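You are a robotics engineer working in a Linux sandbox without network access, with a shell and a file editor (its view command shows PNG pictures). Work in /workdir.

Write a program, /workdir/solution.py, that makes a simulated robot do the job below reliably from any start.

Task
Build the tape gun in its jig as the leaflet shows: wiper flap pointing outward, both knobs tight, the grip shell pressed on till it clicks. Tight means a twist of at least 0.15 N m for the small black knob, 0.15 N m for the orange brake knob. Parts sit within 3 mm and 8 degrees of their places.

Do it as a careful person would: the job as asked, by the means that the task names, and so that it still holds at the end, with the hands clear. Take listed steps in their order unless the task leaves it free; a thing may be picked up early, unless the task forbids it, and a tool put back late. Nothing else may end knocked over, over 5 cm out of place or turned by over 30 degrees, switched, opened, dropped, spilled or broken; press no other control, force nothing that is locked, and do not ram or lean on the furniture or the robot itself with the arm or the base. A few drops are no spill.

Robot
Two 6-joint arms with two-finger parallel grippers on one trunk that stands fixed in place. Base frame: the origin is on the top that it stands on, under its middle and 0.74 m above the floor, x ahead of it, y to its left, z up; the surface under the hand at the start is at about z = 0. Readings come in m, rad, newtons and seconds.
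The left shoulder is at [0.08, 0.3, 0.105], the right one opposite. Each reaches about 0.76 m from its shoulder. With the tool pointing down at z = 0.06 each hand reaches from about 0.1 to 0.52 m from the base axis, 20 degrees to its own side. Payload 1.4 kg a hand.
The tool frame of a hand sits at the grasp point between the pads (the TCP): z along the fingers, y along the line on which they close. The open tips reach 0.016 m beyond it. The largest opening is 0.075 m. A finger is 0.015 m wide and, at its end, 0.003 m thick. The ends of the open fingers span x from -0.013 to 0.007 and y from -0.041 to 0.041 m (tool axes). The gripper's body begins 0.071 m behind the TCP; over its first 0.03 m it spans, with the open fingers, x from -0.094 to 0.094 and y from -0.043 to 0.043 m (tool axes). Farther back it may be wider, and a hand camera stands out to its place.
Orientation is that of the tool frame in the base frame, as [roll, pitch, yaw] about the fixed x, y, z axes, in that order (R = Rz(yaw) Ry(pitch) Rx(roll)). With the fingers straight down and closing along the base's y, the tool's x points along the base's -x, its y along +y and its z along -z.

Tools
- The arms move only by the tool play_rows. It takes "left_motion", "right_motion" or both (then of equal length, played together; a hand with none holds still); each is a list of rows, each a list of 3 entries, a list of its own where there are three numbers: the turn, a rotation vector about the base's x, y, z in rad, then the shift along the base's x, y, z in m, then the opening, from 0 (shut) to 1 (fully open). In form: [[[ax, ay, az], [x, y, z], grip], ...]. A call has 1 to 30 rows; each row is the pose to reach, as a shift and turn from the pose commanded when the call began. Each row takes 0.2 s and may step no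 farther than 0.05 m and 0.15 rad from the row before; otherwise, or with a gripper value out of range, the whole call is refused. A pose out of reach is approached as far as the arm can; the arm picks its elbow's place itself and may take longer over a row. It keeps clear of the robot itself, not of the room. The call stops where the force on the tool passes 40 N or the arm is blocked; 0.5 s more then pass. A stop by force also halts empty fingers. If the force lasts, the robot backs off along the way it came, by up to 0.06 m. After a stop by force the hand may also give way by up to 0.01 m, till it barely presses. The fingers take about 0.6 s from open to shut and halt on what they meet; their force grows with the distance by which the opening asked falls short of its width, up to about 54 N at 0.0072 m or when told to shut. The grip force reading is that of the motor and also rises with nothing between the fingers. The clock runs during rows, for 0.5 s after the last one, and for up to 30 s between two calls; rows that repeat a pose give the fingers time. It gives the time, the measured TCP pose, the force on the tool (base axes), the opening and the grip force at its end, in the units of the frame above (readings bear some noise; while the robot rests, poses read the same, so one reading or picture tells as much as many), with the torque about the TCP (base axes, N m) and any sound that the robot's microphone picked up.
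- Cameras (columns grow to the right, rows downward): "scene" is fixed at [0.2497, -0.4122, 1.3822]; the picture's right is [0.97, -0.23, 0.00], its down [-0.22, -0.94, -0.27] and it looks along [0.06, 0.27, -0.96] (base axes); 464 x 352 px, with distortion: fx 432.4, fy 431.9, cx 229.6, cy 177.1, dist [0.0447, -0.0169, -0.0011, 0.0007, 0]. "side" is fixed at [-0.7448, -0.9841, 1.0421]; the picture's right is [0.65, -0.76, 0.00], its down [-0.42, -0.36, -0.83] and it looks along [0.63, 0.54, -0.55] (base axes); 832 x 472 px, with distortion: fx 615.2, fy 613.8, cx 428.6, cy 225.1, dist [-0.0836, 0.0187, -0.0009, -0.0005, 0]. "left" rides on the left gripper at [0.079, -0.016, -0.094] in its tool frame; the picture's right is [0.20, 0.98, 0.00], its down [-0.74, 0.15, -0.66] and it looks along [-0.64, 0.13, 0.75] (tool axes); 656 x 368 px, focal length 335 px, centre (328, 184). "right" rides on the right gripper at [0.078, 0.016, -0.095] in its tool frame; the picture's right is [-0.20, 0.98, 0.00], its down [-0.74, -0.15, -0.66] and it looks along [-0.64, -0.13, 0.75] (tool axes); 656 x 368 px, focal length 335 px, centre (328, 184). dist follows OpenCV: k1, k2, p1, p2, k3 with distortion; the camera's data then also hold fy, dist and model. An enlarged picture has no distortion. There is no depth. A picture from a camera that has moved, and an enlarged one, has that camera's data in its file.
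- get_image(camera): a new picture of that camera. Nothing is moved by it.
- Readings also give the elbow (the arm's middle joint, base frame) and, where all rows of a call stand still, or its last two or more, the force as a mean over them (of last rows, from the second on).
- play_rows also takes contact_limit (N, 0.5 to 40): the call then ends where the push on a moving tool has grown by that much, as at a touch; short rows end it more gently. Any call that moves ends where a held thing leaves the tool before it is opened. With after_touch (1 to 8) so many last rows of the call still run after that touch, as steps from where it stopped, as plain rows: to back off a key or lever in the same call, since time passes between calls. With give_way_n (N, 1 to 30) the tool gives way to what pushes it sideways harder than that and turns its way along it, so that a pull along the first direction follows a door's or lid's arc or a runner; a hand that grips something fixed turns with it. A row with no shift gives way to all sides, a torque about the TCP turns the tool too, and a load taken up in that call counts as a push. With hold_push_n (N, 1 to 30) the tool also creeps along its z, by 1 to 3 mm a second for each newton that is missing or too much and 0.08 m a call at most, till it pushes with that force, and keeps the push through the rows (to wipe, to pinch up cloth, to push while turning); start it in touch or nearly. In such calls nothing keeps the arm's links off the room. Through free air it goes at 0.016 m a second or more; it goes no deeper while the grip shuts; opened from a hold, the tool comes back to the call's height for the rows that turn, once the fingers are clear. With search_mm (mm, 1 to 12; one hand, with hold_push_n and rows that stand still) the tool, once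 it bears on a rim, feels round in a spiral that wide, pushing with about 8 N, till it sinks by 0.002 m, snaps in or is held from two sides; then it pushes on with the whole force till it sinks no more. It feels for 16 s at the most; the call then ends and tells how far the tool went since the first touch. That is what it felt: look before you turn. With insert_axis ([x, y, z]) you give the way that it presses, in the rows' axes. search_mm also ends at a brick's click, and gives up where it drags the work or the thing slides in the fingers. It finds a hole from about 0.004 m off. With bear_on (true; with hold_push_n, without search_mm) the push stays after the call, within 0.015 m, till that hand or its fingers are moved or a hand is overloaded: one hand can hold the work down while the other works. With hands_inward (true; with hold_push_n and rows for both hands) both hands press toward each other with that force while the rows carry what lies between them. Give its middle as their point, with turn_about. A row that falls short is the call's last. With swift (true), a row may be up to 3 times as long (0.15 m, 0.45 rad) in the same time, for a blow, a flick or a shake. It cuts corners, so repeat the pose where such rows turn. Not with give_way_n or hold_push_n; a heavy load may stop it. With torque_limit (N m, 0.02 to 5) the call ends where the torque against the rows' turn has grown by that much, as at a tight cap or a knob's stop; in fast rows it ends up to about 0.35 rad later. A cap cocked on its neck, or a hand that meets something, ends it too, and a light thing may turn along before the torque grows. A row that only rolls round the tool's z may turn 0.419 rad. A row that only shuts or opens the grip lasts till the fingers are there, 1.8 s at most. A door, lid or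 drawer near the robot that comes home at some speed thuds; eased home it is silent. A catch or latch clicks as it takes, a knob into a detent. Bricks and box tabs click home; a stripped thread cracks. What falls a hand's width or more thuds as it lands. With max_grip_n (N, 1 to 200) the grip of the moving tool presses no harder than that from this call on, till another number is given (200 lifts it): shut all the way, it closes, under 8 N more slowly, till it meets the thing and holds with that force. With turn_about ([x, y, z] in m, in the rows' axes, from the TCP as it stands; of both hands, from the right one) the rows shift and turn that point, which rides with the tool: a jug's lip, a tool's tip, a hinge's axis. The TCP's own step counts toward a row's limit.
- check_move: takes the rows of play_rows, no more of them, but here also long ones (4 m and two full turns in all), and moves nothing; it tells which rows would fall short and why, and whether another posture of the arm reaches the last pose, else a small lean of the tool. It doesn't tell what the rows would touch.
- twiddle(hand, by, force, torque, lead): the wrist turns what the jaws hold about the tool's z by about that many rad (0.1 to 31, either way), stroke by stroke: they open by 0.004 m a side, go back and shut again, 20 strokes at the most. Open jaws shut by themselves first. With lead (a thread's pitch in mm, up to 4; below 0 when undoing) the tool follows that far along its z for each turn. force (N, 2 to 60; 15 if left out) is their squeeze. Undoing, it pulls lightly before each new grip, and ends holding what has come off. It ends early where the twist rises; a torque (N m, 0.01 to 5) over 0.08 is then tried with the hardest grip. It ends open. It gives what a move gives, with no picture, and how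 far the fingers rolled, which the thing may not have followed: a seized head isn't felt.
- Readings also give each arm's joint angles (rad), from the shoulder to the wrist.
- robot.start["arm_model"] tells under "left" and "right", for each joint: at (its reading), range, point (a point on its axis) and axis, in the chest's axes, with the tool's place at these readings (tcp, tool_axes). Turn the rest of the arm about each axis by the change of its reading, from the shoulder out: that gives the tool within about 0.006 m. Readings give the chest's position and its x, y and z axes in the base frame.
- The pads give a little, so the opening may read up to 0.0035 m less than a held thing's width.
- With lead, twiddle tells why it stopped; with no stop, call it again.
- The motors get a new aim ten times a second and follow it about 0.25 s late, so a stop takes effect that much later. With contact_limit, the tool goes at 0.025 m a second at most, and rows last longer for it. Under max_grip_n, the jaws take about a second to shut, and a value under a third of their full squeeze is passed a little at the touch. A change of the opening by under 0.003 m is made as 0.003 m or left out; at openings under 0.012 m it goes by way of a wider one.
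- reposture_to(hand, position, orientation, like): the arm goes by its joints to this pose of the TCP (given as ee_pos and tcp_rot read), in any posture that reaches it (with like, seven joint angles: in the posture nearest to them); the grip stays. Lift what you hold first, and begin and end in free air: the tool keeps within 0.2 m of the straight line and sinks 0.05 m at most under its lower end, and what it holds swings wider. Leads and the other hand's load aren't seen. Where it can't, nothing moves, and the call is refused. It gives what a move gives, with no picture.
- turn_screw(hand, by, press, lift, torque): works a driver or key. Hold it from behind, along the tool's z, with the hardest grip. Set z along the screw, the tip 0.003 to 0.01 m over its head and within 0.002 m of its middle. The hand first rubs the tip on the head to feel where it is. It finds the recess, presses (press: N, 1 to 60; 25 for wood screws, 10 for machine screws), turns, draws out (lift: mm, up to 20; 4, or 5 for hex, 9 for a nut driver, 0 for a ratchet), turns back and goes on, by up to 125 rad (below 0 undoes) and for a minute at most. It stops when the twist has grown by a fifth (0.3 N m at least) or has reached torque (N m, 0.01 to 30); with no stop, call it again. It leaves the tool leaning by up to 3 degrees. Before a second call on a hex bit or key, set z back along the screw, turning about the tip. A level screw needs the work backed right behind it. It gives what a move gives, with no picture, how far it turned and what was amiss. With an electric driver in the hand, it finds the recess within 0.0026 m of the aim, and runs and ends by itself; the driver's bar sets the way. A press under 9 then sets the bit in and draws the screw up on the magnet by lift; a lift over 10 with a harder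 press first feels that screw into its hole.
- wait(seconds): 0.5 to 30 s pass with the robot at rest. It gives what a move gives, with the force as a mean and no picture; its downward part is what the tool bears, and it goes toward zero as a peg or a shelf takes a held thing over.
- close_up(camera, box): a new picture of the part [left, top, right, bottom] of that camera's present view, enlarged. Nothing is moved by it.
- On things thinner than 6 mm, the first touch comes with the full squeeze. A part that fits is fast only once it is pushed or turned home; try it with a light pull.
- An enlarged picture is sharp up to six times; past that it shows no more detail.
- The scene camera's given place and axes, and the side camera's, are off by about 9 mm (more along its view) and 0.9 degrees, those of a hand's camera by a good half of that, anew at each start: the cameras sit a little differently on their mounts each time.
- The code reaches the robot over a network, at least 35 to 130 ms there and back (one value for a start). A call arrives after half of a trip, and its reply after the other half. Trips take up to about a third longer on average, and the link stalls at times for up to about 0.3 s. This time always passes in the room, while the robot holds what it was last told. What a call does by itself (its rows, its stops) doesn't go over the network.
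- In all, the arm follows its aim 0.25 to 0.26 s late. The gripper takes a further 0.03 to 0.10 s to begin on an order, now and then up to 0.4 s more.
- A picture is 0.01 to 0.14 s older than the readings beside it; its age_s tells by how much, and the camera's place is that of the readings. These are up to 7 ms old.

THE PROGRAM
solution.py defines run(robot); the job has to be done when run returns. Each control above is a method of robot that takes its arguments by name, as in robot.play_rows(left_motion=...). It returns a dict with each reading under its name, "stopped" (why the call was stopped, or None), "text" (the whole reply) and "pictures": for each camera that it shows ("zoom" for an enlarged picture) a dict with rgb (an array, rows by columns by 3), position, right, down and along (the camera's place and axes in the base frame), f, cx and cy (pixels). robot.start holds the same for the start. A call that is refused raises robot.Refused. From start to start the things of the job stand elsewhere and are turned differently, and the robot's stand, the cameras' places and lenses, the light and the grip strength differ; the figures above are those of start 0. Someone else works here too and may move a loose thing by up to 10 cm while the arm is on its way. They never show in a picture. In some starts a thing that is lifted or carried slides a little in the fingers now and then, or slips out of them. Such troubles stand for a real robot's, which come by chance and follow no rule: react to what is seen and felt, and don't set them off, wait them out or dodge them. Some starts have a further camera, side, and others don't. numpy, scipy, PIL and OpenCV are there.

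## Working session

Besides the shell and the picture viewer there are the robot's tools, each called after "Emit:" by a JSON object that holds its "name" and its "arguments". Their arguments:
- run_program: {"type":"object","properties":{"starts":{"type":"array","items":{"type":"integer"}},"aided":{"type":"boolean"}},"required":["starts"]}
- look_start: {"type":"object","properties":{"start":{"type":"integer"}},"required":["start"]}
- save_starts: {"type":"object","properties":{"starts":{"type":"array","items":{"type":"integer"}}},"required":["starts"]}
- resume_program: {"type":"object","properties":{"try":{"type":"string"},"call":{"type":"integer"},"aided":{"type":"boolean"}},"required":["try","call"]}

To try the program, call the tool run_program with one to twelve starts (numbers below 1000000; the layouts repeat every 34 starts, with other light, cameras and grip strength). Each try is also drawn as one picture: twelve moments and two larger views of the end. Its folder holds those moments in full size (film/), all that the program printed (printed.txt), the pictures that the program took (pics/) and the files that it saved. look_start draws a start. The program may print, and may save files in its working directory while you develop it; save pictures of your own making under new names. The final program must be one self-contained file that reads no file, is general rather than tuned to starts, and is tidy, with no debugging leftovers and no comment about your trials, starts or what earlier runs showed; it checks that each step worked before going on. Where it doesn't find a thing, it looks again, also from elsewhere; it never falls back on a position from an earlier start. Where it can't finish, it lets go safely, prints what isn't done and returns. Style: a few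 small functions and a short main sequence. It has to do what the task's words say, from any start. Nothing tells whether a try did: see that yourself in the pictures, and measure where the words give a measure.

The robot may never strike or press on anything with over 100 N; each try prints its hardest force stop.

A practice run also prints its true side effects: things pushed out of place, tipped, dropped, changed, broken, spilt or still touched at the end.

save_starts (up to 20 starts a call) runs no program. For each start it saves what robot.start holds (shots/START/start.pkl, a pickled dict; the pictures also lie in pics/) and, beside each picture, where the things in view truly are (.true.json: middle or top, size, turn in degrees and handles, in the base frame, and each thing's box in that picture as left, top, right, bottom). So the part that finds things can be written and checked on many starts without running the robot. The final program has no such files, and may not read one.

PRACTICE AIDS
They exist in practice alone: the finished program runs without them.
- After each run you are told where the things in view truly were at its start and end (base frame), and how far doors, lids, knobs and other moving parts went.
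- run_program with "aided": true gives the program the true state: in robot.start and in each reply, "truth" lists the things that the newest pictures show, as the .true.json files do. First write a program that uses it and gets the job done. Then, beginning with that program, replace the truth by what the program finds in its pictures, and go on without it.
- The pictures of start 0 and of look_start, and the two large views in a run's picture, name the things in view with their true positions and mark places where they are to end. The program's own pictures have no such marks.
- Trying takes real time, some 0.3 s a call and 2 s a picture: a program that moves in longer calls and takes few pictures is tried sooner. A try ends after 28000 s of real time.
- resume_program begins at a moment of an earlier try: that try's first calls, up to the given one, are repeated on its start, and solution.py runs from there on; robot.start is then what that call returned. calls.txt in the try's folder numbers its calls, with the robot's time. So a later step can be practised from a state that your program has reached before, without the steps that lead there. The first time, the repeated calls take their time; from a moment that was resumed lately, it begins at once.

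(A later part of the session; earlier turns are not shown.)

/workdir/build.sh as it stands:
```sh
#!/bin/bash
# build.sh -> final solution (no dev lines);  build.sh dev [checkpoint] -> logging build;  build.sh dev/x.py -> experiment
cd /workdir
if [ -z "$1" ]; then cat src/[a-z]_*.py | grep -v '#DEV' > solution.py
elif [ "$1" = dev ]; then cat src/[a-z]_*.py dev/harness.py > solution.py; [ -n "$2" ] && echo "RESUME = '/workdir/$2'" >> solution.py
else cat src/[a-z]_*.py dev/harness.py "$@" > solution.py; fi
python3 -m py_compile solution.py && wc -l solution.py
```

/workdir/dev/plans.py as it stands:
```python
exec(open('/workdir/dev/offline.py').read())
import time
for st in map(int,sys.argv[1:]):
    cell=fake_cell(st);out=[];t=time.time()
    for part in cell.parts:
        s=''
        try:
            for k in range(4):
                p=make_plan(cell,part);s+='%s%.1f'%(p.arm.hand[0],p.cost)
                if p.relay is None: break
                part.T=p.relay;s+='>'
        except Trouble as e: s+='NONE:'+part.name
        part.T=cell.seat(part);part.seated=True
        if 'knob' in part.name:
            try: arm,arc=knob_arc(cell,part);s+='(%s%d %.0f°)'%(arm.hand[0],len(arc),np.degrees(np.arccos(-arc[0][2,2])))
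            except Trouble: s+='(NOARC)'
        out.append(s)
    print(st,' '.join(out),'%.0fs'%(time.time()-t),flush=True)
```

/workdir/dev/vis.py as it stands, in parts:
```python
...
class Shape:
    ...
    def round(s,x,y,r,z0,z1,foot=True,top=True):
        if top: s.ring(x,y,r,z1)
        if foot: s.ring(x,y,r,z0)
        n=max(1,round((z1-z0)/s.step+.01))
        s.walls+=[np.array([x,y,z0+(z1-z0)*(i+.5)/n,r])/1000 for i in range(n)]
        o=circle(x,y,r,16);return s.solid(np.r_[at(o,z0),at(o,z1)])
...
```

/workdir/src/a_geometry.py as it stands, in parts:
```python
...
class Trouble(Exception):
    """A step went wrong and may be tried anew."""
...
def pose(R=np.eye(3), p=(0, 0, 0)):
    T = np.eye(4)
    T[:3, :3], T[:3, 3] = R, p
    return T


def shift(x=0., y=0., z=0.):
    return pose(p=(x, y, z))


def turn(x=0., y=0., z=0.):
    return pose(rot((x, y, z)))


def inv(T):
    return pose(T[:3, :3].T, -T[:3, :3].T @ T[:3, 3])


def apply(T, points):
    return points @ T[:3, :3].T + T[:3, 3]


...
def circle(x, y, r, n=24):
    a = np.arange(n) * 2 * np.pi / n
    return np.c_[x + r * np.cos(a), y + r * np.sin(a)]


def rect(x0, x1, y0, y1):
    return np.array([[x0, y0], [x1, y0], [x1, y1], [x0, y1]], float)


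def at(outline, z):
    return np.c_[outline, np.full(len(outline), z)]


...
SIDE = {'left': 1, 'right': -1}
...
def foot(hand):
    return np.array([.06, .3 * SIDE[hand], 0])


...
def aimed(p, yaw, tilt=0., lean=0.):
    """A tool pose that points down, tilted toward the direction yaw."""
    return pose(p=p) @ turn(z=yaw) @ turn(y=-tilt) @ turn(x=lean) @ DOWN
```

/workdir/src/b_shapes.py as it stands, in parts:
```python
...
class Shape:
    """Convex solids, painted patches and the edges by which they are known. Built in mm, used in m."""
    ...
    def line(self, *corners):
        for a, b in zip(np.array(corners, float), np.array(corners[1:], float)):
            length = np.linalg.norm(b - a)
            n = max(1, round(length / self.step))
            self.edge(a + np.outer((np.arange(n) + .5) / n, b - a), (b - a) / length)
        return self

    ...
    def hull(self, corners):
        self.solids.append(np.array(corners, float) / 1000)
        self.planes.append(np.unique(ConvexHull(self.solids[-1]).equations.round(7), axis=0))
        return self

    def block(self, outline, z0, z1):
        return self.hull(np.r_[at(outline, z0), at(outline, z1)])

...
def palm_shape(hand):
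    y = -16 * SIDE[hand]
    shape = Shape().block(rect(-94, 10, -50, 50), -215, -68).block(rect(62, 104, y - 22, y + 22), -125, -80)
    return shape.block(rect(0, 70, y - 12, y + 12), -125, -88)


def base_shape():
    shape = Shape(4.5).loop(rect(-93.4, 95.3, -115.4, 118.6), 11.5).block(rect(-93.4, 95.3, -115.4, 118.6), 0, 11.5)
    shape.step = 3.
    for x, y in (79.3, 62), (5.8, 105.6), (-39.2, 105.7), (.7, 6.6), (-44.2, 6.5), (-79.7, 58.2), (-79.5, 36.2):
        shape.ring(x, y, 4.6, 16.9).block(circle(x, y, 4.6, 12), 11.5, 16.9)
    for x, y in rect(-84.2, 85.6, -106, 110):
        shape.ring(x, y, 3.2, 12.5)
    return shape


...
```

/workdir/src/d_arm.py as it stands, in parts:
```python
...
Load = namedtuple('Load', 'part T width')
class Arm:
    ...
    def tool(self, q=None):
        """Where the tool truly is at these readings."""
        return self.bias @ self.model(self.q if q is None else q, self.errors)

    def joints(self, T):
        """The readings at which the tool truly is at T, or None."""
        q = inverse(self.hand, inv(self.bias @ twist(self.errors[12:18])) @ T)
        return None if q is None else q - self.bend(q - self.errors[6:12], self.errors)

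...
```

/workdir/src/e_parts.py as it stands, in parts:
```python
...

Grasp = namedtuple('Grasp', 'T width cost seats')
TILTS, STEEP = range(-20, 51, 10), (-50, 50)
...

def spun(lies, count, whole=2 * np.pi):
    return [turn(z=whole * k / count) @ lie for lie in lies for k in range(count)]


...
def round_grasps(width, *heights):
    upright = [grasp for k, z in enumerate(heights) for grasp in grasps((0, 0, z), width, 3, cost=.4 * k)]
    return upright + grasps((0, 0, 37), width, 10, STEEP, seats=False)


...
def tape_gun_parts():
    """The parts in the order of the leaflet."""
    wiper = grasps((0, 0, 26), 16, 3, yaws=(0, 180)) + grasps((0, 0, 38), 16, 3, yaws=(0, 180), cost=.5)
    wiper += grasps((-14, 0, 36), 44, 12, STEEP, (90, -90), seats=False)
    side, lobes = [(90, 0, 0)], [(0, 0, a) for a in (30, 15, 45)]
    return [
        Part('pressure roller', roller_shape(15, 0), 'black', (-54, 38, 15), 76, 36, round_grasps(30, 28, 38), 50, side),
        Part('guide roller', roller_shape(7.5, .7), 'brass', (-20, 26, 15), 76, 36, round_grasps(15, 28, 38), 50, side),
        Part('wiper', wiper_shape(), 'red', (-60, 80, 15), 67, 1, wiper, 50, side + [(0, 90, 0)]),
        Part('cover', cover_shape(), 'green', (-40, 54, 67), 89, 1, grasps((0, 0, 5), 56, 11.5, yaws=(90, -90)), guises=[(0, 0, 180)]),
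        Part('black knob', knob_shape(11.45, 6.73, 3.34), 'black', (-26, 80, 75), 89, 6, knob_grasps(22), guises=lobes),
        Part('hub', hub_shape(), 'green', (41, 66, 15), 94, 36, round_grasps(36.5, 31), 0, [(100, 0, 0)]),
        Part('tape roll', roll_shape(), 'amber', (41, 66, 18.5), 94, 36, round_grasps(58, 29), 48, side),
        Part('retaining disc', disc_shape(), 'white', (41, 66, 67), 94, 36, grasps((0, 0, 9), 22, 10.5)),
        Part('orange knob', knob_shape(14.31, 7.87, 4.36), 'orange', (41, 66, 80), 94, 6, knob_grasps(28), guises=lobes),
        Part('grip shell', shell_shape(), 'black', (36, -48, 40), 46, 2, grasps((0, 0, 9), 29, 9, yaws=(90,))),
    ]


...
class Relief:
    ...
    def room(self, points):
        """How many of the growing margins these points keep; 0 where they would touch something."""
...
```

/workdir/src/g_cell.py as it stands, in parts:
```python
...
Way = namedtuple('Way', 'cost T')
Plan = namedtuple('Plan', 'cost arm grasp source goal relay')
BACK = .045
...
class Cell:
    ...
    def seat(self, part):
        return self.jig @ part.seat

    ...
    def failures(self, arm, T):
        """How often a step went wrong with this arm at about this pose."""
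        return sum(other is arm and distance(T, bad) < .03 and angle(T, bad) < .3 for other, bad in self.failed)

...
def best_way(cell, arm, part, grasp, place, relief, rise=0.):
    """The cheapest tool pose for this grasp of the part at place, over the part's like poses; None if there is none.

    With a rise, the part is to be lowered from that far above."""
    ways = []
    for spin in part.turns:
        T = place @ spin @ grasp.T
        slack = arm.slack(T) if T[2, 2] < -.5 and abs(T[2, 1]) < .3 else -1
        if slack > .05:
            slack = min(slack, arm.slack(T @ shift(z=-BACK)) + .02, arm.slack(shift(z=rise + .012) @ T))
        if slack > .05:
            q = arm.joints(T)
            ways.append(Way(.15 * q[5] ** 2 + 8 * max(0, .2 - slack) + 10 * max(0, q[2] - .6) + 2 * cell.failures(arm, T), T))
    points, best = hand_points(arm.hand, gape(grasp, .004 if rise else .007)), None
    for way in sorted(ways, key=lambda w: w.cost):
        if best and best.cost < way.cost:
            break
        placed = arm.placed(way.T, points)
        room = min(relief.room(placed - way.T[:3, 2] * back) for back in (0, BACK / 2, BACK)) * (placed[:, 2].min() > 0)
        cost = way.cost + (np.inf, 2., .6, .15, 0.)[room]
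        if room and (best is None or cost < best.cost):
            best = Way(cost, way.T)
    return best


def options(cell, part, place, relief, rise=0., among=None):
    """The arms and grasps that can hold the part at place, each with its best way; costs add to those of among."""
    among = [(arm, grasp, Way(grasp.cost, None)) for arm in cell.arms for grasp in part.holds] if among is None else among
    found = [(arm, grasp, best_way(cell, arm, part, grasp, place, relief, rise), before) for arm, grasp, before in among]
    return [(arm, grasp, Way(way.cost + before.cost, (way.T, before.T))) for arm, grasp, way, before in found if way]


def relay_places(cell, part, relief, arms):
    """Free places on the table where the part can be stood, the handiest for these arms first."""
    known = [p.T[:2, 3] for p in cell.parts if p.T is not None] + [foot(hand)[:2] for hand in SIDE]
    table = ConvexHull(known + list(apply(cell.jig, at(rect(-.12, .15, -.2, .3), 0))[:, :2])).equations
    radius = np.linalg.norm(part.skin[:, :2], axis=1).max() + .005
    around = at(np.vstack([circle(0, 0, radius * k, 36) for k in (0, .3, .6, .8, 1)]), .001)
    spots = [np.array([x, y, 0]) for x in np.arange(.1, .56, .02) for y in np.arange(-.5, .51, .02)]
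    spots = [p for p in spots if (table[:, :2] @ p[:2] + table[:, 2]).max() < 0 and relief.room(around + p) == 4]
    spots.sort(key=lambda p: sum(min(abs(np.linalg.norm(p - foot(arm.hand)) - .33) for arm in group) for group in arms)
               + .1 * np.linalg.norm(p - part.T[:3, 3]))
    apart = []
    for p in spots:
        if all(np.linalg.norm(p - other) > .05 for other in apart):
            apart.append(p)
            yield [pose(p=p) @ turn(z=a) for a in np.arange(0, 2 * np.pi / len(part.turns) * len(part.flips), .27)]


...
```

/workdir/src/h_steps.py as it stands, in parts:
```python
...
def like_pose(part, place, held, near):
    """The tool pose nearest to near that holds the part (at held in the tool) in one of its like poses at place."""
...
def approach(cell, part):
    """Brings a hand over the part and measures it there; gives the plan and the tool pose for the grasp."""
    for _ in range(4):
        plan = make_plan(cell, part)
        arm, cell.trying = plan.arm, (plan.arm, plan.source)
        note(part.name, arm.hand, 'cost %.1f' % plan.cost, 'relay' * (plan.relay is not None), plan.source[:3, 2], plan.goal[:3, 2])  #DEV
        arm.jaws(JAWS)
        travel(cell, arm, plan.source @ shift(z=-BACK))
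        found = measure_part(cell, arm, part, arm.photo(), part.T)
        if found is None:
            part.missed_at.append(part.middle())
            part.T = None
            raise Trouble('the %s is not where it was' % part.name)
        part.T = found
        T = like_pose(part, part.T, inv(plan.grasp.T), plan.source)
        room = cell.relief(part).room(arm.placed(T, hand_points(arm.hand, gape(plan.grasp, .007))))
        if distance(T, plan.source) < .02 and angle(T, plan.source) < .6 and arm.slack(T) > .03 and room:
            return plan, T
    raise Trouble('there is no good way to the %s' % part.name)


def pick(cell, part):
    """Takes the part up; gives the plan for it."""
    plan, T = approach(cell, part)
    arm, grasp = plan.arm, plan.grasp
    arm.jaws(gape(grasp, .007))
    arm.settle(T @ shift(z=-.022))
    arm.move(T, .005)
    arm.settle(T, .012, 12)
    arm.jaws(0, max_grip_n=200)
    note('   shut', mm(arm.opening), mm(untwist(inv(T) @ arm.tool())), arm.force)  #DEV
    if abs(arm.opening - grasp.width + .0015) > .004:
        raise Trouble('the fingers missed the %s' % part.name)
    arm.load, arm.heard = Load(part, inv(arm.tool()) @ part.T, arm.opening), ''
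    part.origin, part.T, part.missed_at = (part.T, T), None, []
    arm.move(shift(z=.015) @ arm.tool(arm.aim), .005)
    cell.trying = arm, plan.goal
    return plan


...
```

View /workdir/view/a.png

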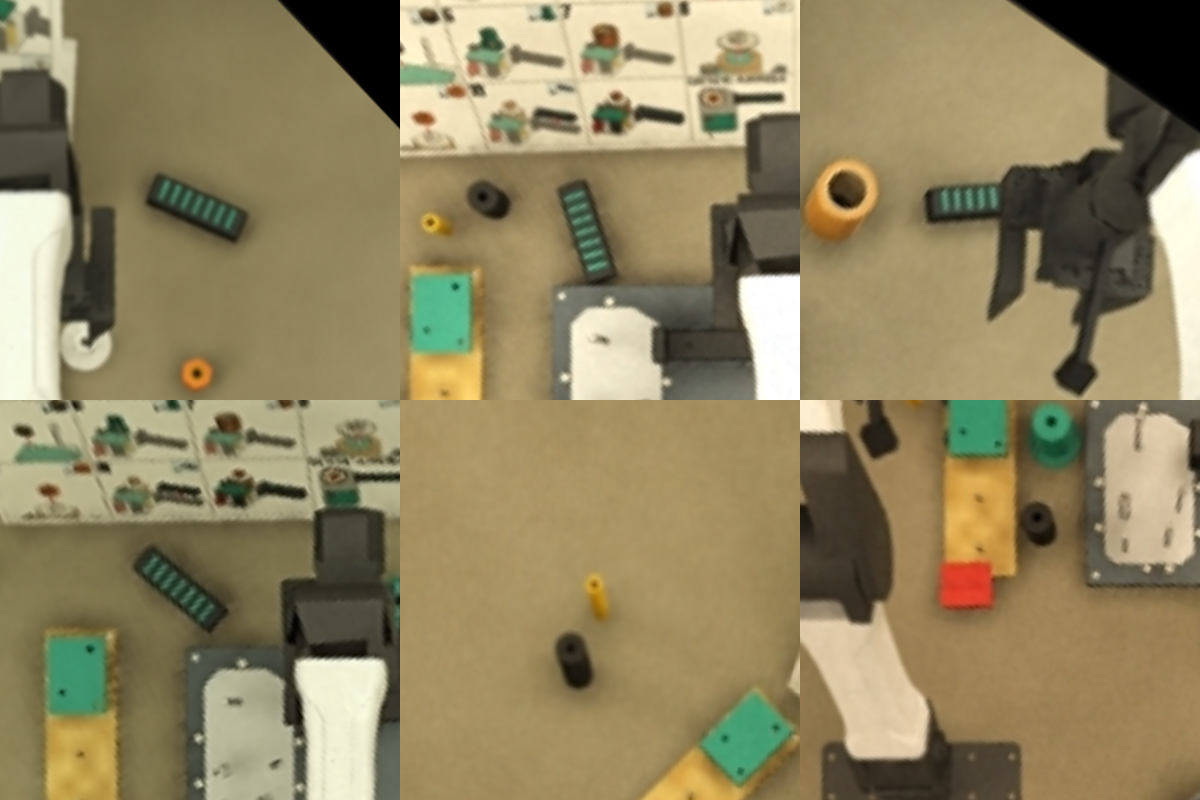

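```bash
cd /workdir && python3 - <<'E'
import sys;sys.path.insert(0,'dev');from edit import *
cut('src/b_shapes.py',"    shape = Shape().block(rect(-94, 10, -50, 50)","def base_shape","""    camera = (105, -103), (98, -86), (83, -81), (62, -100), (83, -124), (98, -119)
    shape = Shape().block(rect(-94, 10, -50, 50), -215, -68).block(rect(0, 70, y - 12, y + 12), -125, -88)
    return shape.hull([(x, y + side, z) for x, z in camera for side in (-20, 20)])


""")
cut('src/e_parts.py',"Grasp = namedtuple","def spun",'''Grasp = namedtuple('Grasp', 'T width cost seats leans')
TILTS, STEEP = range(-20, 51, 10), (-50, 50)


def grasps(point, width, depth, tilts=TILTS, yaws=(0,), cost=0., seats=True, leans=(0,)):
    """Tool poses in a part's frame that hold point (mm) so deep beyond the TCP, tilted about the closing line.

    Those that do not seat the part only serve to lay it down anew. The hand may lean sideways
    by one of leans as it takes the part, which then rights itself between the pads."""
    return [Grasp(aimed(np.array(point) / 1000, np.radians(yaw), np.radians(tilt)) @ shift(z=-depth / 1000),
                  width / 1000, cost + min(abs(tilt - 5), 50) / 30, seats, np.radians(leans)) for yaw in yaws for tilt in tilts]


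''')
sub('src/e_parts.py',"    return upright + grasps((0, 0, 37), width, 10, STEEP, seats=False)","""    far = grasps((0, 0, 43), width, 10, (55, 60), cost=2, seats=False)
    fallen = grasps((0, 0, 37), width, 10, STEEP, seats=False) + grasps((0, 0, 25), width, 10, (-90, 90), seats=False)
    return upright + far + fallen""")
sub('src/e_parts.py',"    side, lobes =","""    wiper += grasps((0, 0, 37), 16, 10, STEEP, (0, 180), seats=False)
    wiper += [g._replace(T=turn(x=np.pi / 2) @ g.T) for g in grasps((0, 25, 0), 50, 10, (-20, 0, 20), (0, 180), seats=False)]
    shell = [grasp for y in (0, 22, -22) for grasp in grasps((0, y, 9), 29, 9, yaws=(90,), cost=abs(y) / 20, leans=(0, 12, -12))]
    side, lobes =""")
sub('src/e_parts.py',"2, grasps((0, 0, 9), 29, 9, yaws=(90,))),","2, shell),")
sub('src/e_parts.py',"56, 11.5, yaws=(90, -90)), guises","56, 11.5, yaws=(90, -90)), guises")
cut('src/g_cell.py',"    for spin in part.turns:","    points, best =","""    for lean in (0,) if rise else grasp.leans:
        leaning = grasp.T @ shift(z=.012 - abs(lean) * grasp.width * .6) @ turn(x=lean) @ shift(z=-.012)
        for spin in part.turns:
            T = place @ spin @ leaning
            slack = arm.slack(T) if T[2, 2] < -.48 and abs(T[2, 1]) < .3 else -1
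            if slack > .05:
                slack = min(slack, arm.slack(T @ shift(z=-BACK)) + .02, arm.slack(shift(z=rise + .012) @ T))
            if slack > .05:
                q = arm.joints(T)
                strain = .15 * q[5] ** 2 + 8 * max(0, .2 - slack) + 10 * max(0, q[2] - .6)
                ways.append(Way(strain + 10 * abs(lean) + 2 * cell.failures(arm, T), T))
""")
cut('src/g_cell.py',"def relay_places",None,'''def free_spots(cell, part, relief, groups):
    """Free places on the table, those first that are handiest for an arm of each group."""
    known = [p.T[:2, 3] for p in cell.parts if p.T is not None] + [foot(hand)[:2] for hand in SIDE]
    table = ConvexHull(known + list(apply(cell.jig, at(rect(-.12, .15, -.2, .3), 0))[:, :2])).equations
    radius = np.linalg.norm(apply(pose(part.T[:3, :3]), part.skin)[:, :2], axis=1).max() + .005
    around = at(np.vstack([circle(0, 0, radius * k, 36) for k in (0, .3, .6, .8, 1)]), .001)
    spots = [np.array([x, y, 0]) for x in np.arange(.1, .56, .02) for y in np.arange(-.5, .51, .02)]
    spots = [p for p in spots if (table[:, :2] @ p[:2] + table[:, 2]).max() < 0 and relief.room(around + p) == 4]
    spots.sort(key=lambda p: sum(min(abs(np.linalg.norm(p - foot(arm.hand)) - .33) for arm in group) for group in groups)
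               + .1 * np.linalg.norm(p - part.T[:3, 3]))
    apart = []
    for p in spots:
        if all(np.linalg.norm(p - other) > .05 for other in apart):
            apart.append(p)
    return apart[:40]


def cheapest(found):
    return min(found, key=lambda option: option[2].cost, default=None)


def relays(cell, part, relief, lies, onward):
    """Plans that lay the part down in one of these lies where one of the onward grasps can take it."""
    plans, taking = [], options(cell, part, part.T, relief)
    groups = [{option[0] for option in group} for group in (onward, taking)]
    for tried, spot in enumerate(free_spots(cell, part, relief, groups) if all(groups) else ()):
        if plans and tried > 4:
            break
        for place in (shift(*spot) @ lie for lie in lies):
            first = cheapest(options(cell, part, place, relief, .001, taking))
            second = first and cheapest(options(cell, part, place, relief, 0, onward))
            if second:
                arm, grasp, (cost, (goal, (source, _))) = first
                plans.append(Plan(cost + second[2].cost + 1, arm, grasp, source, goal, place))
    return plans


def make_plan(cell, part):
    """How to take the part to its seat, or else to a place on the table from where it can go on."""
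    relief = cell.relief(part)
    holds = [(arm, grasp, Way(grasp.cost, None)) for arm in cell.arms for grasp in part.holds]
    seating = options(cell, part, cell.seat(part), relief, part.rise, [hold for hold in holds if hold[1].seats])
    plans = [Plan(cost, arm, grasp, source, goal, None)
             for arm, grasp, (cost, (source, (goal, _))) in options(cell, part, part.T, relief, 0, seating)]
    if min((plan.cost for plan in plans), default=np.inf) > 4.5:
        plans += relays(cell, part, relief, [lie for lie in part.lies if lie[2, 2] > .9], seating)
    if not plans and abs(part.T[2, 2]) < .5:
        lie = max(part.lies, key=lambda lie: lie[2, :3] @ part.T[2, :3])
        plans = relays(cell, part, relief, spun([lie], 12), [hold for hold in holds if -.7 < hold[1].T[2, 2] < -.6])
    if not plans:
        raise Trouble('no grasp takes the %s to its place' % part.name)
    return min(plans, key=lambda plan: plan.cost)


''')
sub('src/h_steps.py',"        part.T = found\n        T = like_pose(part, part.T, inv(plan.grasp.T), plan.source)\n","        T, part.T = like_pose(part, found, inv(plan.source) @ part.T, plan.source), found\n")
sub('src/h_steps.py',"    arm.load, arm.heard = Load(part, inv(arm.tool()) @ part.T, arm.opening), ''\n","    arm.load, arm.heard = Load(part, inv(like_pose(part, part.T, inv(grasp.T), T)) @ part.T, arm.opening), ''\n")
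sub('dev/plans.py',"    for part in cell.parts:\n","    for part in cell.parts:\n        if abs(part.T[2,2])<.5 and st!=13: part.T[2,3]=.008\n")
E
(python3 dev/plans.py 4 17 23 31 > view/p1.txt & python3 dev/plans.py 12 13 6 16 > view/p2.txt; wait); cat view/p1.txt view/p2.txt
```

```text
4 r0.5 r0.3 r0.9 r1.5 r2.1(r31 0°) r0.5 r3.7 r1.0 r0.3(r28 10°) r3.4 3s
17 l1.0 r1.5 r1.5 r1.5 r1.9(r31 0°) r0.2 r0.3 r0.8 r0.3(r28 10°) r6.4 7s
23 l1.2 r1.2 l1.0 l2.9>l1.2 l1.9(l31 0°) l0.2 r1.4 r3.8 l1.0(l25 10°) r3.3 4s
31 r0.4 r0.3 r0.8 r1.2 l1.8(r31 0°) r0.2 r0.3 r0.8 r0.7(r31 10°) r4.2 3s
12 l3.3 l5.4>l0.4 l1.3 l1.8 l3.5(l29 10°) l0.5 l1.0 l1.1 l0.8(l23 20°) r1.6 4s
13 l0.5 l0.4 l5.4>l4.4>l0.9 l2.8>l1.2 r2.1(l31 0°) l0.4 l0.4 l2.8 r1.1(l25 10°) r0.9 5s
6 r0.4 r1.5 l4.6>l1.5 r1.5 l2.0(r31 0°) r0.3 r0.3 r1.5 l1.2(r28 10°) r1.0 4s
16 r1.0 r1.9 l6.4>r0.9 r1.4 r1.8(r31 0°) r0.4 r1.3 r2.3 r0.3(r24 10°) r1.2 4s
```

```bash
cd /workdir && ./build.sh dev
```

```text
1678 solution.py
```

Emit:
{"name": "run_program", "arguments": {"starts": [68,74,85,80,81,73], "aided": true}}

```text
start 68: the program ran to its end; ended at 1443 s after 667 calls; force stops 0; side effects: none; picture: runs/029_start68/film.png
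truly, at the start (base frame, m): pressure roller middle [0.344, 0.298, 0.025], turned -97.0 degrees; guide roller middle [0.196, 0.119, 0.025], turned 70.0 degrees; tape wiper middle [0.352, 0.208, 0.025], turned 45.0 degrees; roller cover middle [0.381, 0.09, 0.019], turned -98.0 degrees; tape hub middle [0.496, -0.359, 0.026], turned -19.0 degrees; small tape roll middle [0.397, -0.345, 0.024], turned -170.0 degrees; retaining disc middle [0.277, -0.422, 0.007], turned 65.0 degrees; small black knob middle [0.508, -0.047, 0.008], turned -37.0 degrees; orange brake knob middle [0.17, -0.155, 0.008], turned -20.0 degrees; grip shell middle [0.496, -0.14, 0.008], turned 88.0 degrees; tape gun frame middle [0.344, -0.134, 0.053], turned 0.0 degrees; tape gun leaflet middle [0.691, -0.159, 0.133], turned -96.0 degrees
truly, at the end (base frame, m): pressure roller middle [0.29, -0.097, 0.04], turned -169.0 degrees; guide roller middle [0.324, -0.109, 0.04], turned -3.0 degrees; tape wiper middle [0.27, -0.055, 0.04], turned 0.0 degrees; roller cover middle [0.303, -0.08, 0.071], turned 0.0 degrees; tape hub middle [0.384, -0.068, 0.041], turned 17.0 degrees; small tape roll middle [0.385, -0.069, 0.042], turned -133.0 degrees; retaining disc middle [0.384, -0.068, 0.073], turned 23.0 degrees; small black knob middle [0.318, -0.054, 0.083], turned -42.0 degrees; orange brake knob middle [0.385, -0.068, 0.088], turned 19.0 degrees; grip shell middle [0.38, -0.182, 0.048], turned -180.0 degrees
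[372] the hub is not where it was
The tape gun is built.

start 74: the program ran to its end; ended at 1636 s after 994 calls; force stops 0; side effects: none; picture: runs/029_start74/film.png
truly, at the start (base frame, m): pressure roller middle [0.114, 0.001, 0.025], turned 153.0 degrees; guide roller middle [0.537, -0.036, 0.025], turned -74.0 degrees; tape wiper middle [0.264, -0.03, 0.008], turned 162.0 degrees; roller cover middle [0.413, 0.04, 0.02], turned -90.0 degrees; tape hub middle [0.508, -0.125, 0.026], turned -43.0 degrees; small tape roll middle [0.31, -0.495, 0.024], turned 153.0 degrees; retaining disc middle [0.218, -0.43, 0.007], turned -17.0 degrees; small black knob middle [0.486, -0.051, 0.008], turned 63.0 degrees; orange brake knob middle [0.333, -0.017, 0.008], turned -109.0 degrees; grip shell middle [0.475, -0.449, 0.008], turned -132.0 degrees; tape gun frame middle [0.344, -0.184, 0.053], turned 0.0 degrees; tape gun leaflet middle [0.674, -0.243, 0.133], turned -88.0 degrees
truly, at the end (base frame, m): pressure roller middle [0.289, -0.146, 0.04], turned 51.0 degrees; guide roller middle [0.324, -0.158, 0.04], turned -129.0 degrees; tape wiper middle [0.27, -0.104, 0.04], turned 2.0 degrees; roller cover middle [0.304, -0.129, 0.071], turned 0.0 degrees; tape hub middle [0.385, -0.117, 0.041], turned -64.0 degrees; small tape roll middle [0.384, -0.117, 0.042], turned -137.0 degrees; retaining disc middle [0.384, -0.117, 0.073], turned 162.0 degrees; small black knob middle [0.318, -0.104, 0.083], turned 78.0 degrees; orange brake knob middle [0.385, -0.117, 0.095], turned -30.0 degrees; grip shell middle [0.475, -0.449, 0.008], turned -132.0 degrees
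[269] the black knob has slid too far in the fingers
[303] the black knob has slid too far in the fingers
[468] the hub is not on its post
[661] the orange knob does not go on
[704] the orange knob is not on its post
[740] the orange knob is nowhere to be seen
[776] the orange knob is nowhere to be seen
[812] the orange knob is nowhere to be seen
[848] the orange knob is nowhere to be seen
[884] the orange knob is nowhere to be seen
[920] the orange knob is nowhere to be seen
[956] the orange knob is nowhere to be seen
[992] the orange knob is nowhere to be seen
Stopped: the orange knob is not fitted. Not done: orange knob, grip shell.

start 85: the program ran to its end; ended at 190 s after 178 calls; force stops 0; side effects: none; picture: runs/029_start85/film.png
truly, at the start (base frame, m): pressure roller middle [0.522, -0.007, 0.025], turned -6.0 degrees; guide roller middle [0.498, 0.042, 0.025], turned 2.0 degrees; tape wiper middle [0.303, 0.109, 0.025], turned -9.0 degrees; roller cover middle [0.413, 0.04, 0.02], turned -90.0 degrees; tape hub middle [0.304, -0.468, 0.026], turned 132.0 degrees; small tape roll middle [0.483, -0.384, 0.024], turned -134.0 degrees; retaining disc middle [0.343, -0.355, 0.007], turned 177.0 degrees; small black knob middle [0.259, 0.186, 0.008], turned 18.0 degrees; orange brake knob middle [0.279, -0.55, 0.008], turned 141.0 degrees; grip shell middle [0.493, -0.099, 0.008], turned 108.0 degrees; tape gun frame middle [0.344, -0.184, 0.053], turned 0.0 degrees; tape gun leaflet middle [0.671, -0.1, 0.133], turned -89.0 degrees
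truly, at the end (base frame, m): pressure roller middle [0.54, -0.052, 0.014], turned 35.0 degrees; guide roller middle [0.498, 0.042, 0.025], turned 2.0 degrees; tape wiper middle [0.303, 0.109, 0.025], turned -9.0 degrees; roller cover middle [0.413, 0.04, 0.02], turned -90.0 degrees; tape hub middle [0.304, -0.468, 0.026], turned 132.0 degrees; small tape roll middle [0.483, -0.384, 0.024], turned -134.0 degrees; retaining disc middle [0.343, -0.355, 0.007], turned 177.0 degrees; small black knob middle [0.259, 0.186, 0.008], turned 18.0 degrees; orange brake knob middle [0.279, -0.55, 0.008], turned 141.0 degrees; grip shell middle [0.492, -0.1, 0.008], turned 108.0 degrees
[86] the pressure roller slipped out of the fingers
[98] no grasp takes the pressure roller to its place
[108] no grasp takes the pressure roller to its place
[118] no grasp takes the pressure roller to its place
[128] no grasp takes the pressure roller to its place
[138] no grasp takes the pressure roller to its place
[148] no grasp takes the pressure roller to its place
[158] no grasp takes the pressure roller to its place
[168] no grasp takes the pressure roller to its place
[178] no grasp takes the pressure roller to its place
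Stopped: the pressure roller is not fitted. Not done: pressure roller, guide roller, wiper, cover, black knob, hub, tape roll, retaining disc, orange knob, grip shell.

start 80: the program ran to its end; ended at 1432 s after 772 calls; force stops 0; side effects: none; picture: runs/029_start80/film.png
truly, at the start (base frame, m): pressure roller middle [0.676, 0.471, 0.025], turned 75.0 degrees; guide roller middle [0.737, 0.449, 0.025], turned 113.0 degrees; tape wiper middle [0.454, 0.521, 0.025], turned -52.0 degrees; roller cover middle [0.603, 0.302, 0.02], turned -135.0 degrees; tape hub middle [0.155, -0.053, 0.026], turned 155.0 degrees; small tape roll middle [0.196, 0.087, 0.024], turned 139.0 degrees; retaining disc middle [0.243, -0.157, 0.007], turned -43.0 degrees; small black knob middle [0.237, 0.298, 0.008], turned 34.0 degrees; orange brake knob middle [0.305, 0.062, 0.008], turned 103.0 degrees; grip shell middle [0.231, 0.218, 0.008], turned -46.0 degrees; tape gun leaflet middle [0.609, 0.037, 0.133], turned -128.0 degrees
truly, at the end (base frame, m): pressure roller middle [0.384, 0.257, 0.04], turned -28.0 degrees; guide roller middle [0.4, 0.225, 0.04], turned -43.0 degrees; tape wiper middle [0.4, 0.301, 0.04], turned -46.0 degrees; roller cover middle [0.405, 0.259, 0.071], turned -45.0 degrees; tape hub middle [0.471, 0.211, 0.041], turned -147.0 degrees; small tape roll middle [0.471, 0.211, 0.042], turned 74.0 degrees; retaining disc middle [0.471, 0.21, 0.073], turned 10.0 degrees; small black knob middle [0.434, 0.267, 0.083], turned 94.0 degrees; orange brake knob middle [0.472, 0.21, 0.088], turned 152.0 degrees; grip shell middle [0.231, 0.218, 0.008], turned -46.0 degrees
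[124] the fingers missed the guide roller
[454] the tape roll is not where it was
[677] no grasp takes the grip shell to its place
[692] no grasp takes the grip shell to its place
[702] no grasp takes the grip shell to its place
[712] no grasp takes the grip shell to its place
[722] no grasp takes the grip shell to its place
[732] no grasp takes the grip shell to its place
[742] no grasp takes the grip shell to its place
[752] no grasp takes the grip shell to its place
[762] no grasp takes the grip shell to its place
[772] no grasp takes the grip shell to its place
Stopped: the grip shell is not fitted. Not done: grip shell.

start 81: the program ran to its end; ended at 76 s after 59 calls; force stops 0; side effects: none; picture: runs/029_start81/film.png
truly, at the start (base frame, m): pressure roller middle [0.306, 0.18, 0.025], turned -5.0 degrees; guide roller middle [0.438, 0.306, 0.025], turned -125.0 degrees; tape wiper middle [0.25, 0.253, 0.009], turned -178.0 degrees; roller cover middle [0.413, 0.24, 0.02], turned -90.0 degrees; tape hub middle [0.396, 0.166, 0.026], turned -94.0 degrees; small tape roll middle [0.21, -0.044, 0.024], turned 158.0 degrees; retaining disc middle [0.31, -0.231, 0.007], turned 76.0 degrees; small black knob middle [0.471, 0.045, 0.008], turned -172.0 degrees; orange brake knob middle [0.511, -0.022, 0.008], turned 39.0 degrees; grip shell middle [0.436, -0.174, 0.008], turned 139.0 degrees; tape gun frame middle [0.344, 0.016, 0.053], turned 0.0 degrees; tape gun leaflet middle [0.704, 0.04, 0.133], turned -91.0 degrees
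truly, at the end (base frame, m): pressure roller middle [0.306, 0.18, 0.025], turned -5.0 degrees; guide roller middle [0.438, 0.306, 0.025], turned -125.0 degrees; tape wiper middle [0.25, 0.253, 0.009], turned -178.0 degrees; roller cover middle [0.413, 0.24, 0.02], turned -90.0 degrees; tape hub middle [0.396, 0.166, 0.026], turned -94.0 degrees; small tape roll middle [0.21, -0.044, 0.024], turned 158.0 degrees; retaining disc middle [0.31, -0.231, 0.007], turned 76.0 degrees; small black knob middle [0.471, 0.045, 0.008], turned -172.0 degrees; orange brake knob middle [0.511, -0.022, 0.008], turned 39.0 degrees; grip shell middle [0.436, -0.174, 0.008], turned 139.0 degrees; tape gun frame middle [0.344, 0.016, 0.053], turned 0.0 degrees
Stopped: the right hand camera does not find the jig. Not done: pressure roller, guide roller, wiper, cover, black knob, hub, tape roll, retaining disc, orange knob, grip shell.
While clearing away: the left arm was held up on its way

start 73: the program ran to its end; ended at 1644 s after 744 calls; force stops 0; side effects: none; picture: runs/029_start73/film.png
truly, at the start (base frame, m): pressure roller middle [0.388, 0.169, 0.025], turned -61.0 degrees; guide roller middle [0.48, 0.079, 0.025], turned 99.0 degrees; tape wiper middle [0.374, 0.394, 0.025], turned 176.0 degrees; roller cover middle [0.377, 0.24, 0.019], turned -92.0 degrees; tape hub middle [0.284, -0.155, 0.026], turned -65.0 degrees; small tape roll middle [0.531, -0.149, 0.024], turned 96.0 degrees; retaining disc middle [0.183, -0.187, 0.007], turned 23.0 degrees; small black knob middle [0.552, 0.098, 0.008], turned 53.0 degrees; orange brake knob middle [0.223, -0.015, 0.008], turned -35.0 degrees; grip shell middle [0.425, -0.147, 0.008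], turned 131.0 degrees; tape gun frame middle [0.344, 0.016, 0.053], turned 0.0 degrees; tape gun leaflet middle [0.705, 0.073, 0.133], turned -90.0 degrees
truly, at the end (base frame, m): pressure roller middle [0.29, 0.054, 0.04], turned -9.0 degrees; guide roller middle [0.324, 0.042, 0.04], turned 108.0 degrees; tape wiper middle [0.271, 0.096, 0.04], turned 0.0 degrees; roller cover middle [0.304, 0.07, 0.071], turned 0.0 degrees; tape hub middle [0.385, 0.083, 0.041], turned -29.0 degrees; small tape roll middle [0.385, 0.083, 0.042], turned 175.0 degrees; retaining disc middle [0.385, 0.082, 0.073], turned 61.0 degrees; small black knob middle [0.318, 0.096, 0.083], turned 134.0 degrees; orange brake knob middle [0.385, 0.082, 0.088], turned 80.0 degrees; grip shell middle [0.38, -0.032, 0.048], turned -180.0 degrees
[331] the black knob has slid too far in the fingers
The tape gun is built.
```

```bash
cd /workdir; sed -n '14,200p' runs/029_start81/log.txt | cut -c1-200; echo; sed -n '/ready/,$p' runs/029_start85/log.txt | head -22 | cut -c1-220
```

```text
[30] found tape roll 0.58 [201.8 -44.1   0. ] 1.0
[33]    fit 1 jig share 0.80 n 974 d [-2.4 -2.8  4. ]
[35]    fit 2 jig share 0.80 n 1026 d [ 1.8  1.5 -0.9]
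[37]    fit 3 jig share 0.79 n 1008 d [-0.3 -0.6  1.1]
[39]    fit 4 jig share 0.72 n 917 d [ 0.1 -0.1 -0.9]
[41]    fit 5 jig share 0.79 n 972 d [-1.  -0.7  0.8]
[43]    fit 6 jig share 0.78 n 880 d [ 0.3  0.1 -0. ]
[43]    travel lack 206

[62] checkpoint ready real 104
[74] pressure roller left cost 1.4  [ 0.433 -0.25  -0.866] [ 0.3241 -0.3807 -0.866 ]
[79]    fit 21 pressure roller share 0.88 n 546 d [-0.3 -2.  -1.5] z [-14.5   0.2 999.9]
[84]    shut 27.3 [-1.2  1.9 -1.6 -4.4 -1.7  1.4] [ 0.6 -0.1  0.4]
[86]    stopped: stopped in row 5 (left hand): the held thing left the tool; the commanded pose is now the measured one
[86] TROUBLE the pressure roller slipped out of the fingers
[98] found pressure roller 0.67 [ 477.6 -377.1   -0. ] 1.0
[98] TROUBLE no grasp takes the pressure roller to its place
[108] TROUBLE no grasp takes the pressure roller to its place
[118] TROUBLE no grasp takes the pressure roller to its place
[128] TROUBLE no grasp takes the pressure roller to its place
[138] TROUBLE no grasp takes the pressure roller to its place
[148] TROUBLE no grasp takes the pressure roller to its place
[158] TROUBLE no grasp takes the pressure roller to its place
[168] TROUBLE no grasp takes the pressure roller to its place
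[178] TROUBLE no grasp takes the pressure roller to its place
```

View /workdir/runs/029_start81/film.png

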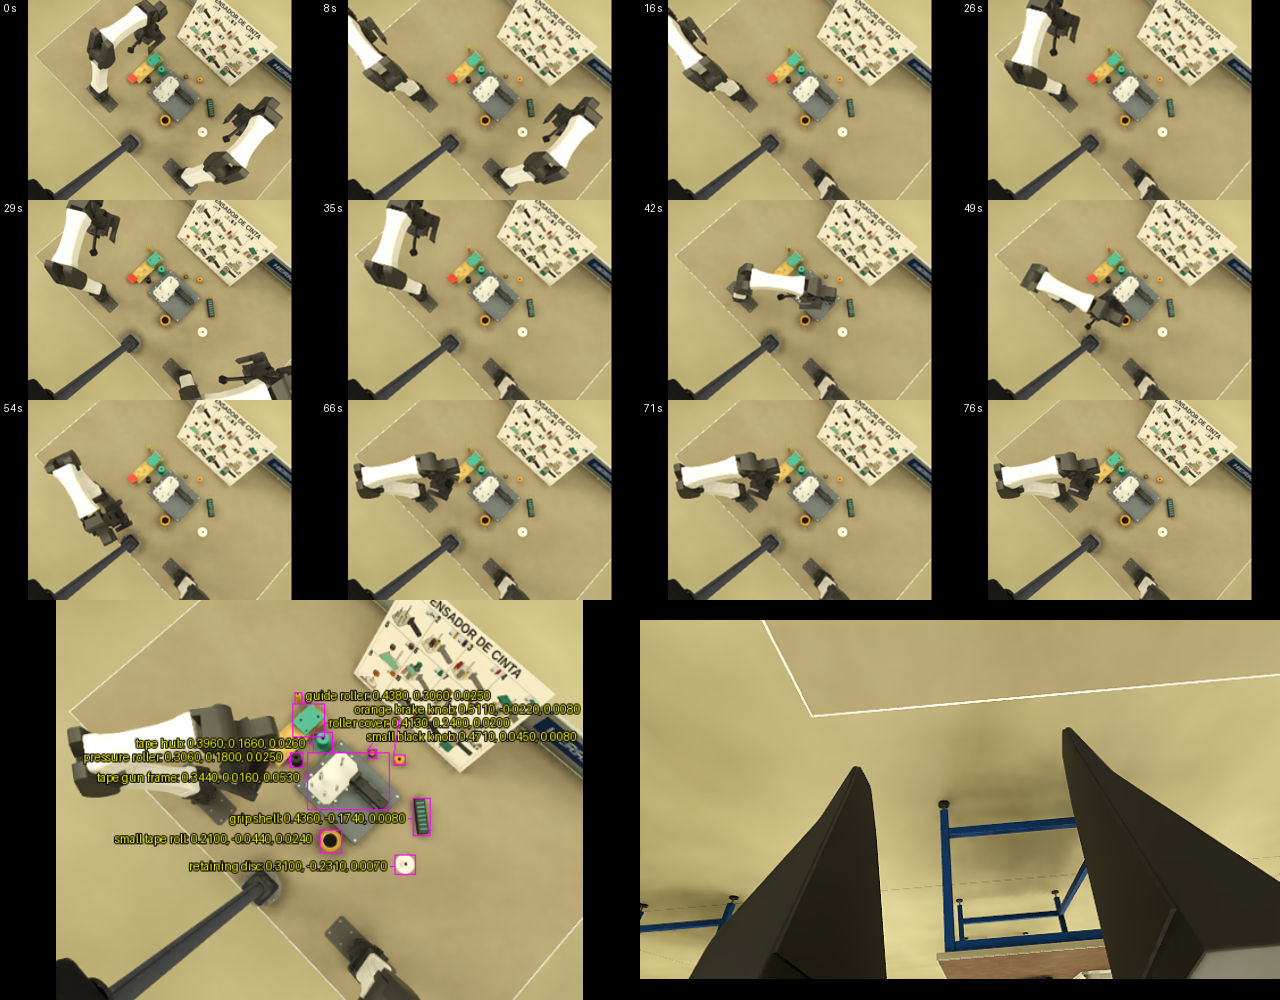

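```bash
cd /workdir && cat > dev/calls.py <<'E'
import sys,json,numpy as np
run,a,b=sys.argv[1],int(sys.argv[2]),int(sys.argv[3])
for l in open(run+'/log.jsonl'):
    e=json.loads(l)
    if a<=e['n']<=b and e['call'] not in('get_image','close_up'):
        h='left' if 'left_motion' in e['kw'] else 'right';r=e['r'];rows=e['kw'].get(h+'_motion',[[0,[0,0,0],0]])
        print(e['n'],h[0],len(rows),np.round(rows[-1][1],3),'t',r['time_s'],r[h+'_ee_pos'],np.round(r[h+'_joint angles'],2)[[0,1,3,4,5,6]],r[h+'_force'],r[h+'_opening'],[x[:150] for x in r['text'].split('\n') if not x.startswith(('left_','right_','chest','time_s','left joints','right joints'))])
E
python3 dev/calls.py runs/029_start81 40 50; head -13 runs/029_start81/log.txt | cut -c1-100
```

```text
40 l 10 [-0.075  0.084  0.065] t 51.7 [0.115, 0.1378, 0.1779] [ 1.32 -0.71  2.11  1.25  1.86  0.92] [-0.1, -1.3, 0.3] 0.075 []
42 l 8 [-0.05  -0.02  -0.062] t 54.2 [0.0644, 0.1153, 0.1169] [ 1.88 -0.36  2.17  1.35  2.19  1.58] [1.1, -0.3, -0.9] 0.075 []
44 l 25 [ 0.159 -0.207  0.007] t 57.2 [0.0886, 0.0434, 0.1725] [ 1.66 -0.18  1.81  1.39  2.13  1.65] [0.4, 2.0, -0.4] 0.075 ["left hand out of reach, approached as far as the arm can: row 6 (row 6: the arm would meet the robot's body; short by 0.018 m and 0.052 rad)"]
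45 l 30 [0.109 0.212 0.037] t 60.6 [0.1362, 0.1741, 0.1902] [ 1.2  -0.41  1.87  1.53  1.69 -0.12] [-0.6, -1.0, -0.2] 0.075 ['left hand out of reach, approached as far as the arm can: row 14 (row 14: joint 4 at its end (1 is at the shoulder); short by 0.005 m and 0.035 rad)']
46 l 12 [ 0.06   0.101 -0.043] t 62.2 [0.1636, 0.2173, 0.1631] [ 0.56 -0.43  2.    1.53  1.32 -0.66] [-1.4, -0.1, 0.1] 0.075 ['left hand out of reach, approached as far as the arm can: row 5 (row 5: joint 4 at its end (1 is at the shoulder); short by 0.017 m and 0.105 rad)']
47 l 10 [-0.139  0.007  0.01 ] t 63.0 [0.1557, 0.2159, 0.1639] [ 0.58 -0.45  2.    1.53  1.32 -0.6 ] [1.4, 0.2, 1.0] 0.075 ['left hand out of reach, approached as far as the arm can: row 1 (row 1: joint 4 at its end (1 is at the shoulder); short by 0.009 m and 0.035 rad)']
48 l 30 [-0.169  0.31   0.073] t 64.1 [0.1574, 0.2189, 0.1636] [ 0.56 -0.46  2.01  1.53  1.32 -0.59] [-0.1, -1.6, 0.9] 0.075 ['left hand out of reach, approached as far as the arm can: row 1 (row 1: joint 4 at its end (1 is at the shoulder); short by 0.007 m and 0.035 rad)']
49 l 3 [0. 0. 0.] t 65.2 [0.1575, 0.2188, 0.1636] [ 0.56 -0.46  2.01  1.53  1.32 -0.59] [-0.9, -1.0, 0.2] 0.075 []
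50 l 2 [0. 0. 0.] t 66.2 [0.1575, 0.2188, 0.1636] [ 0.56 -0.46  2.01  1.53  1.32 -0.59] [-0.3, -0.4, 0.8] 0.075 []
[4] mount left 0.92 [-0.5  0.2 -5.1  5.9  3.5  1.8]
[8] mount right 0.92 [-0.6  1.3 12.7 -8.3  3.8  9.9]
[18] jig 0.81
[18] leaflet 427
[18] found hub 0.99 [391.7 164.7  -0. ] 1.0
[18] found retaining disc 0.99 [ 299.1 -233.8    0. ] 1.0
[18] found orange knob 0.96 [505.6 -26.5  -0. ] 1.0
[18] found cover 0.92 [410.1 239.2  15. ] 1.0
[18] found wiper 0.89 [232.3 229.6   7.9] 0.0
[18] found grip shell 0.75 [ 427.2 -177.9    0. ] 1.0
[18] found black knob 0.75 [465.8  41.5   0. ] 1.0
[18] found guide roller 1.0 [436.3 305.7  -0. ] 1.0
[18] found pressure roller 0.97 [200.3 -40.9  -0. ] 1.0
```

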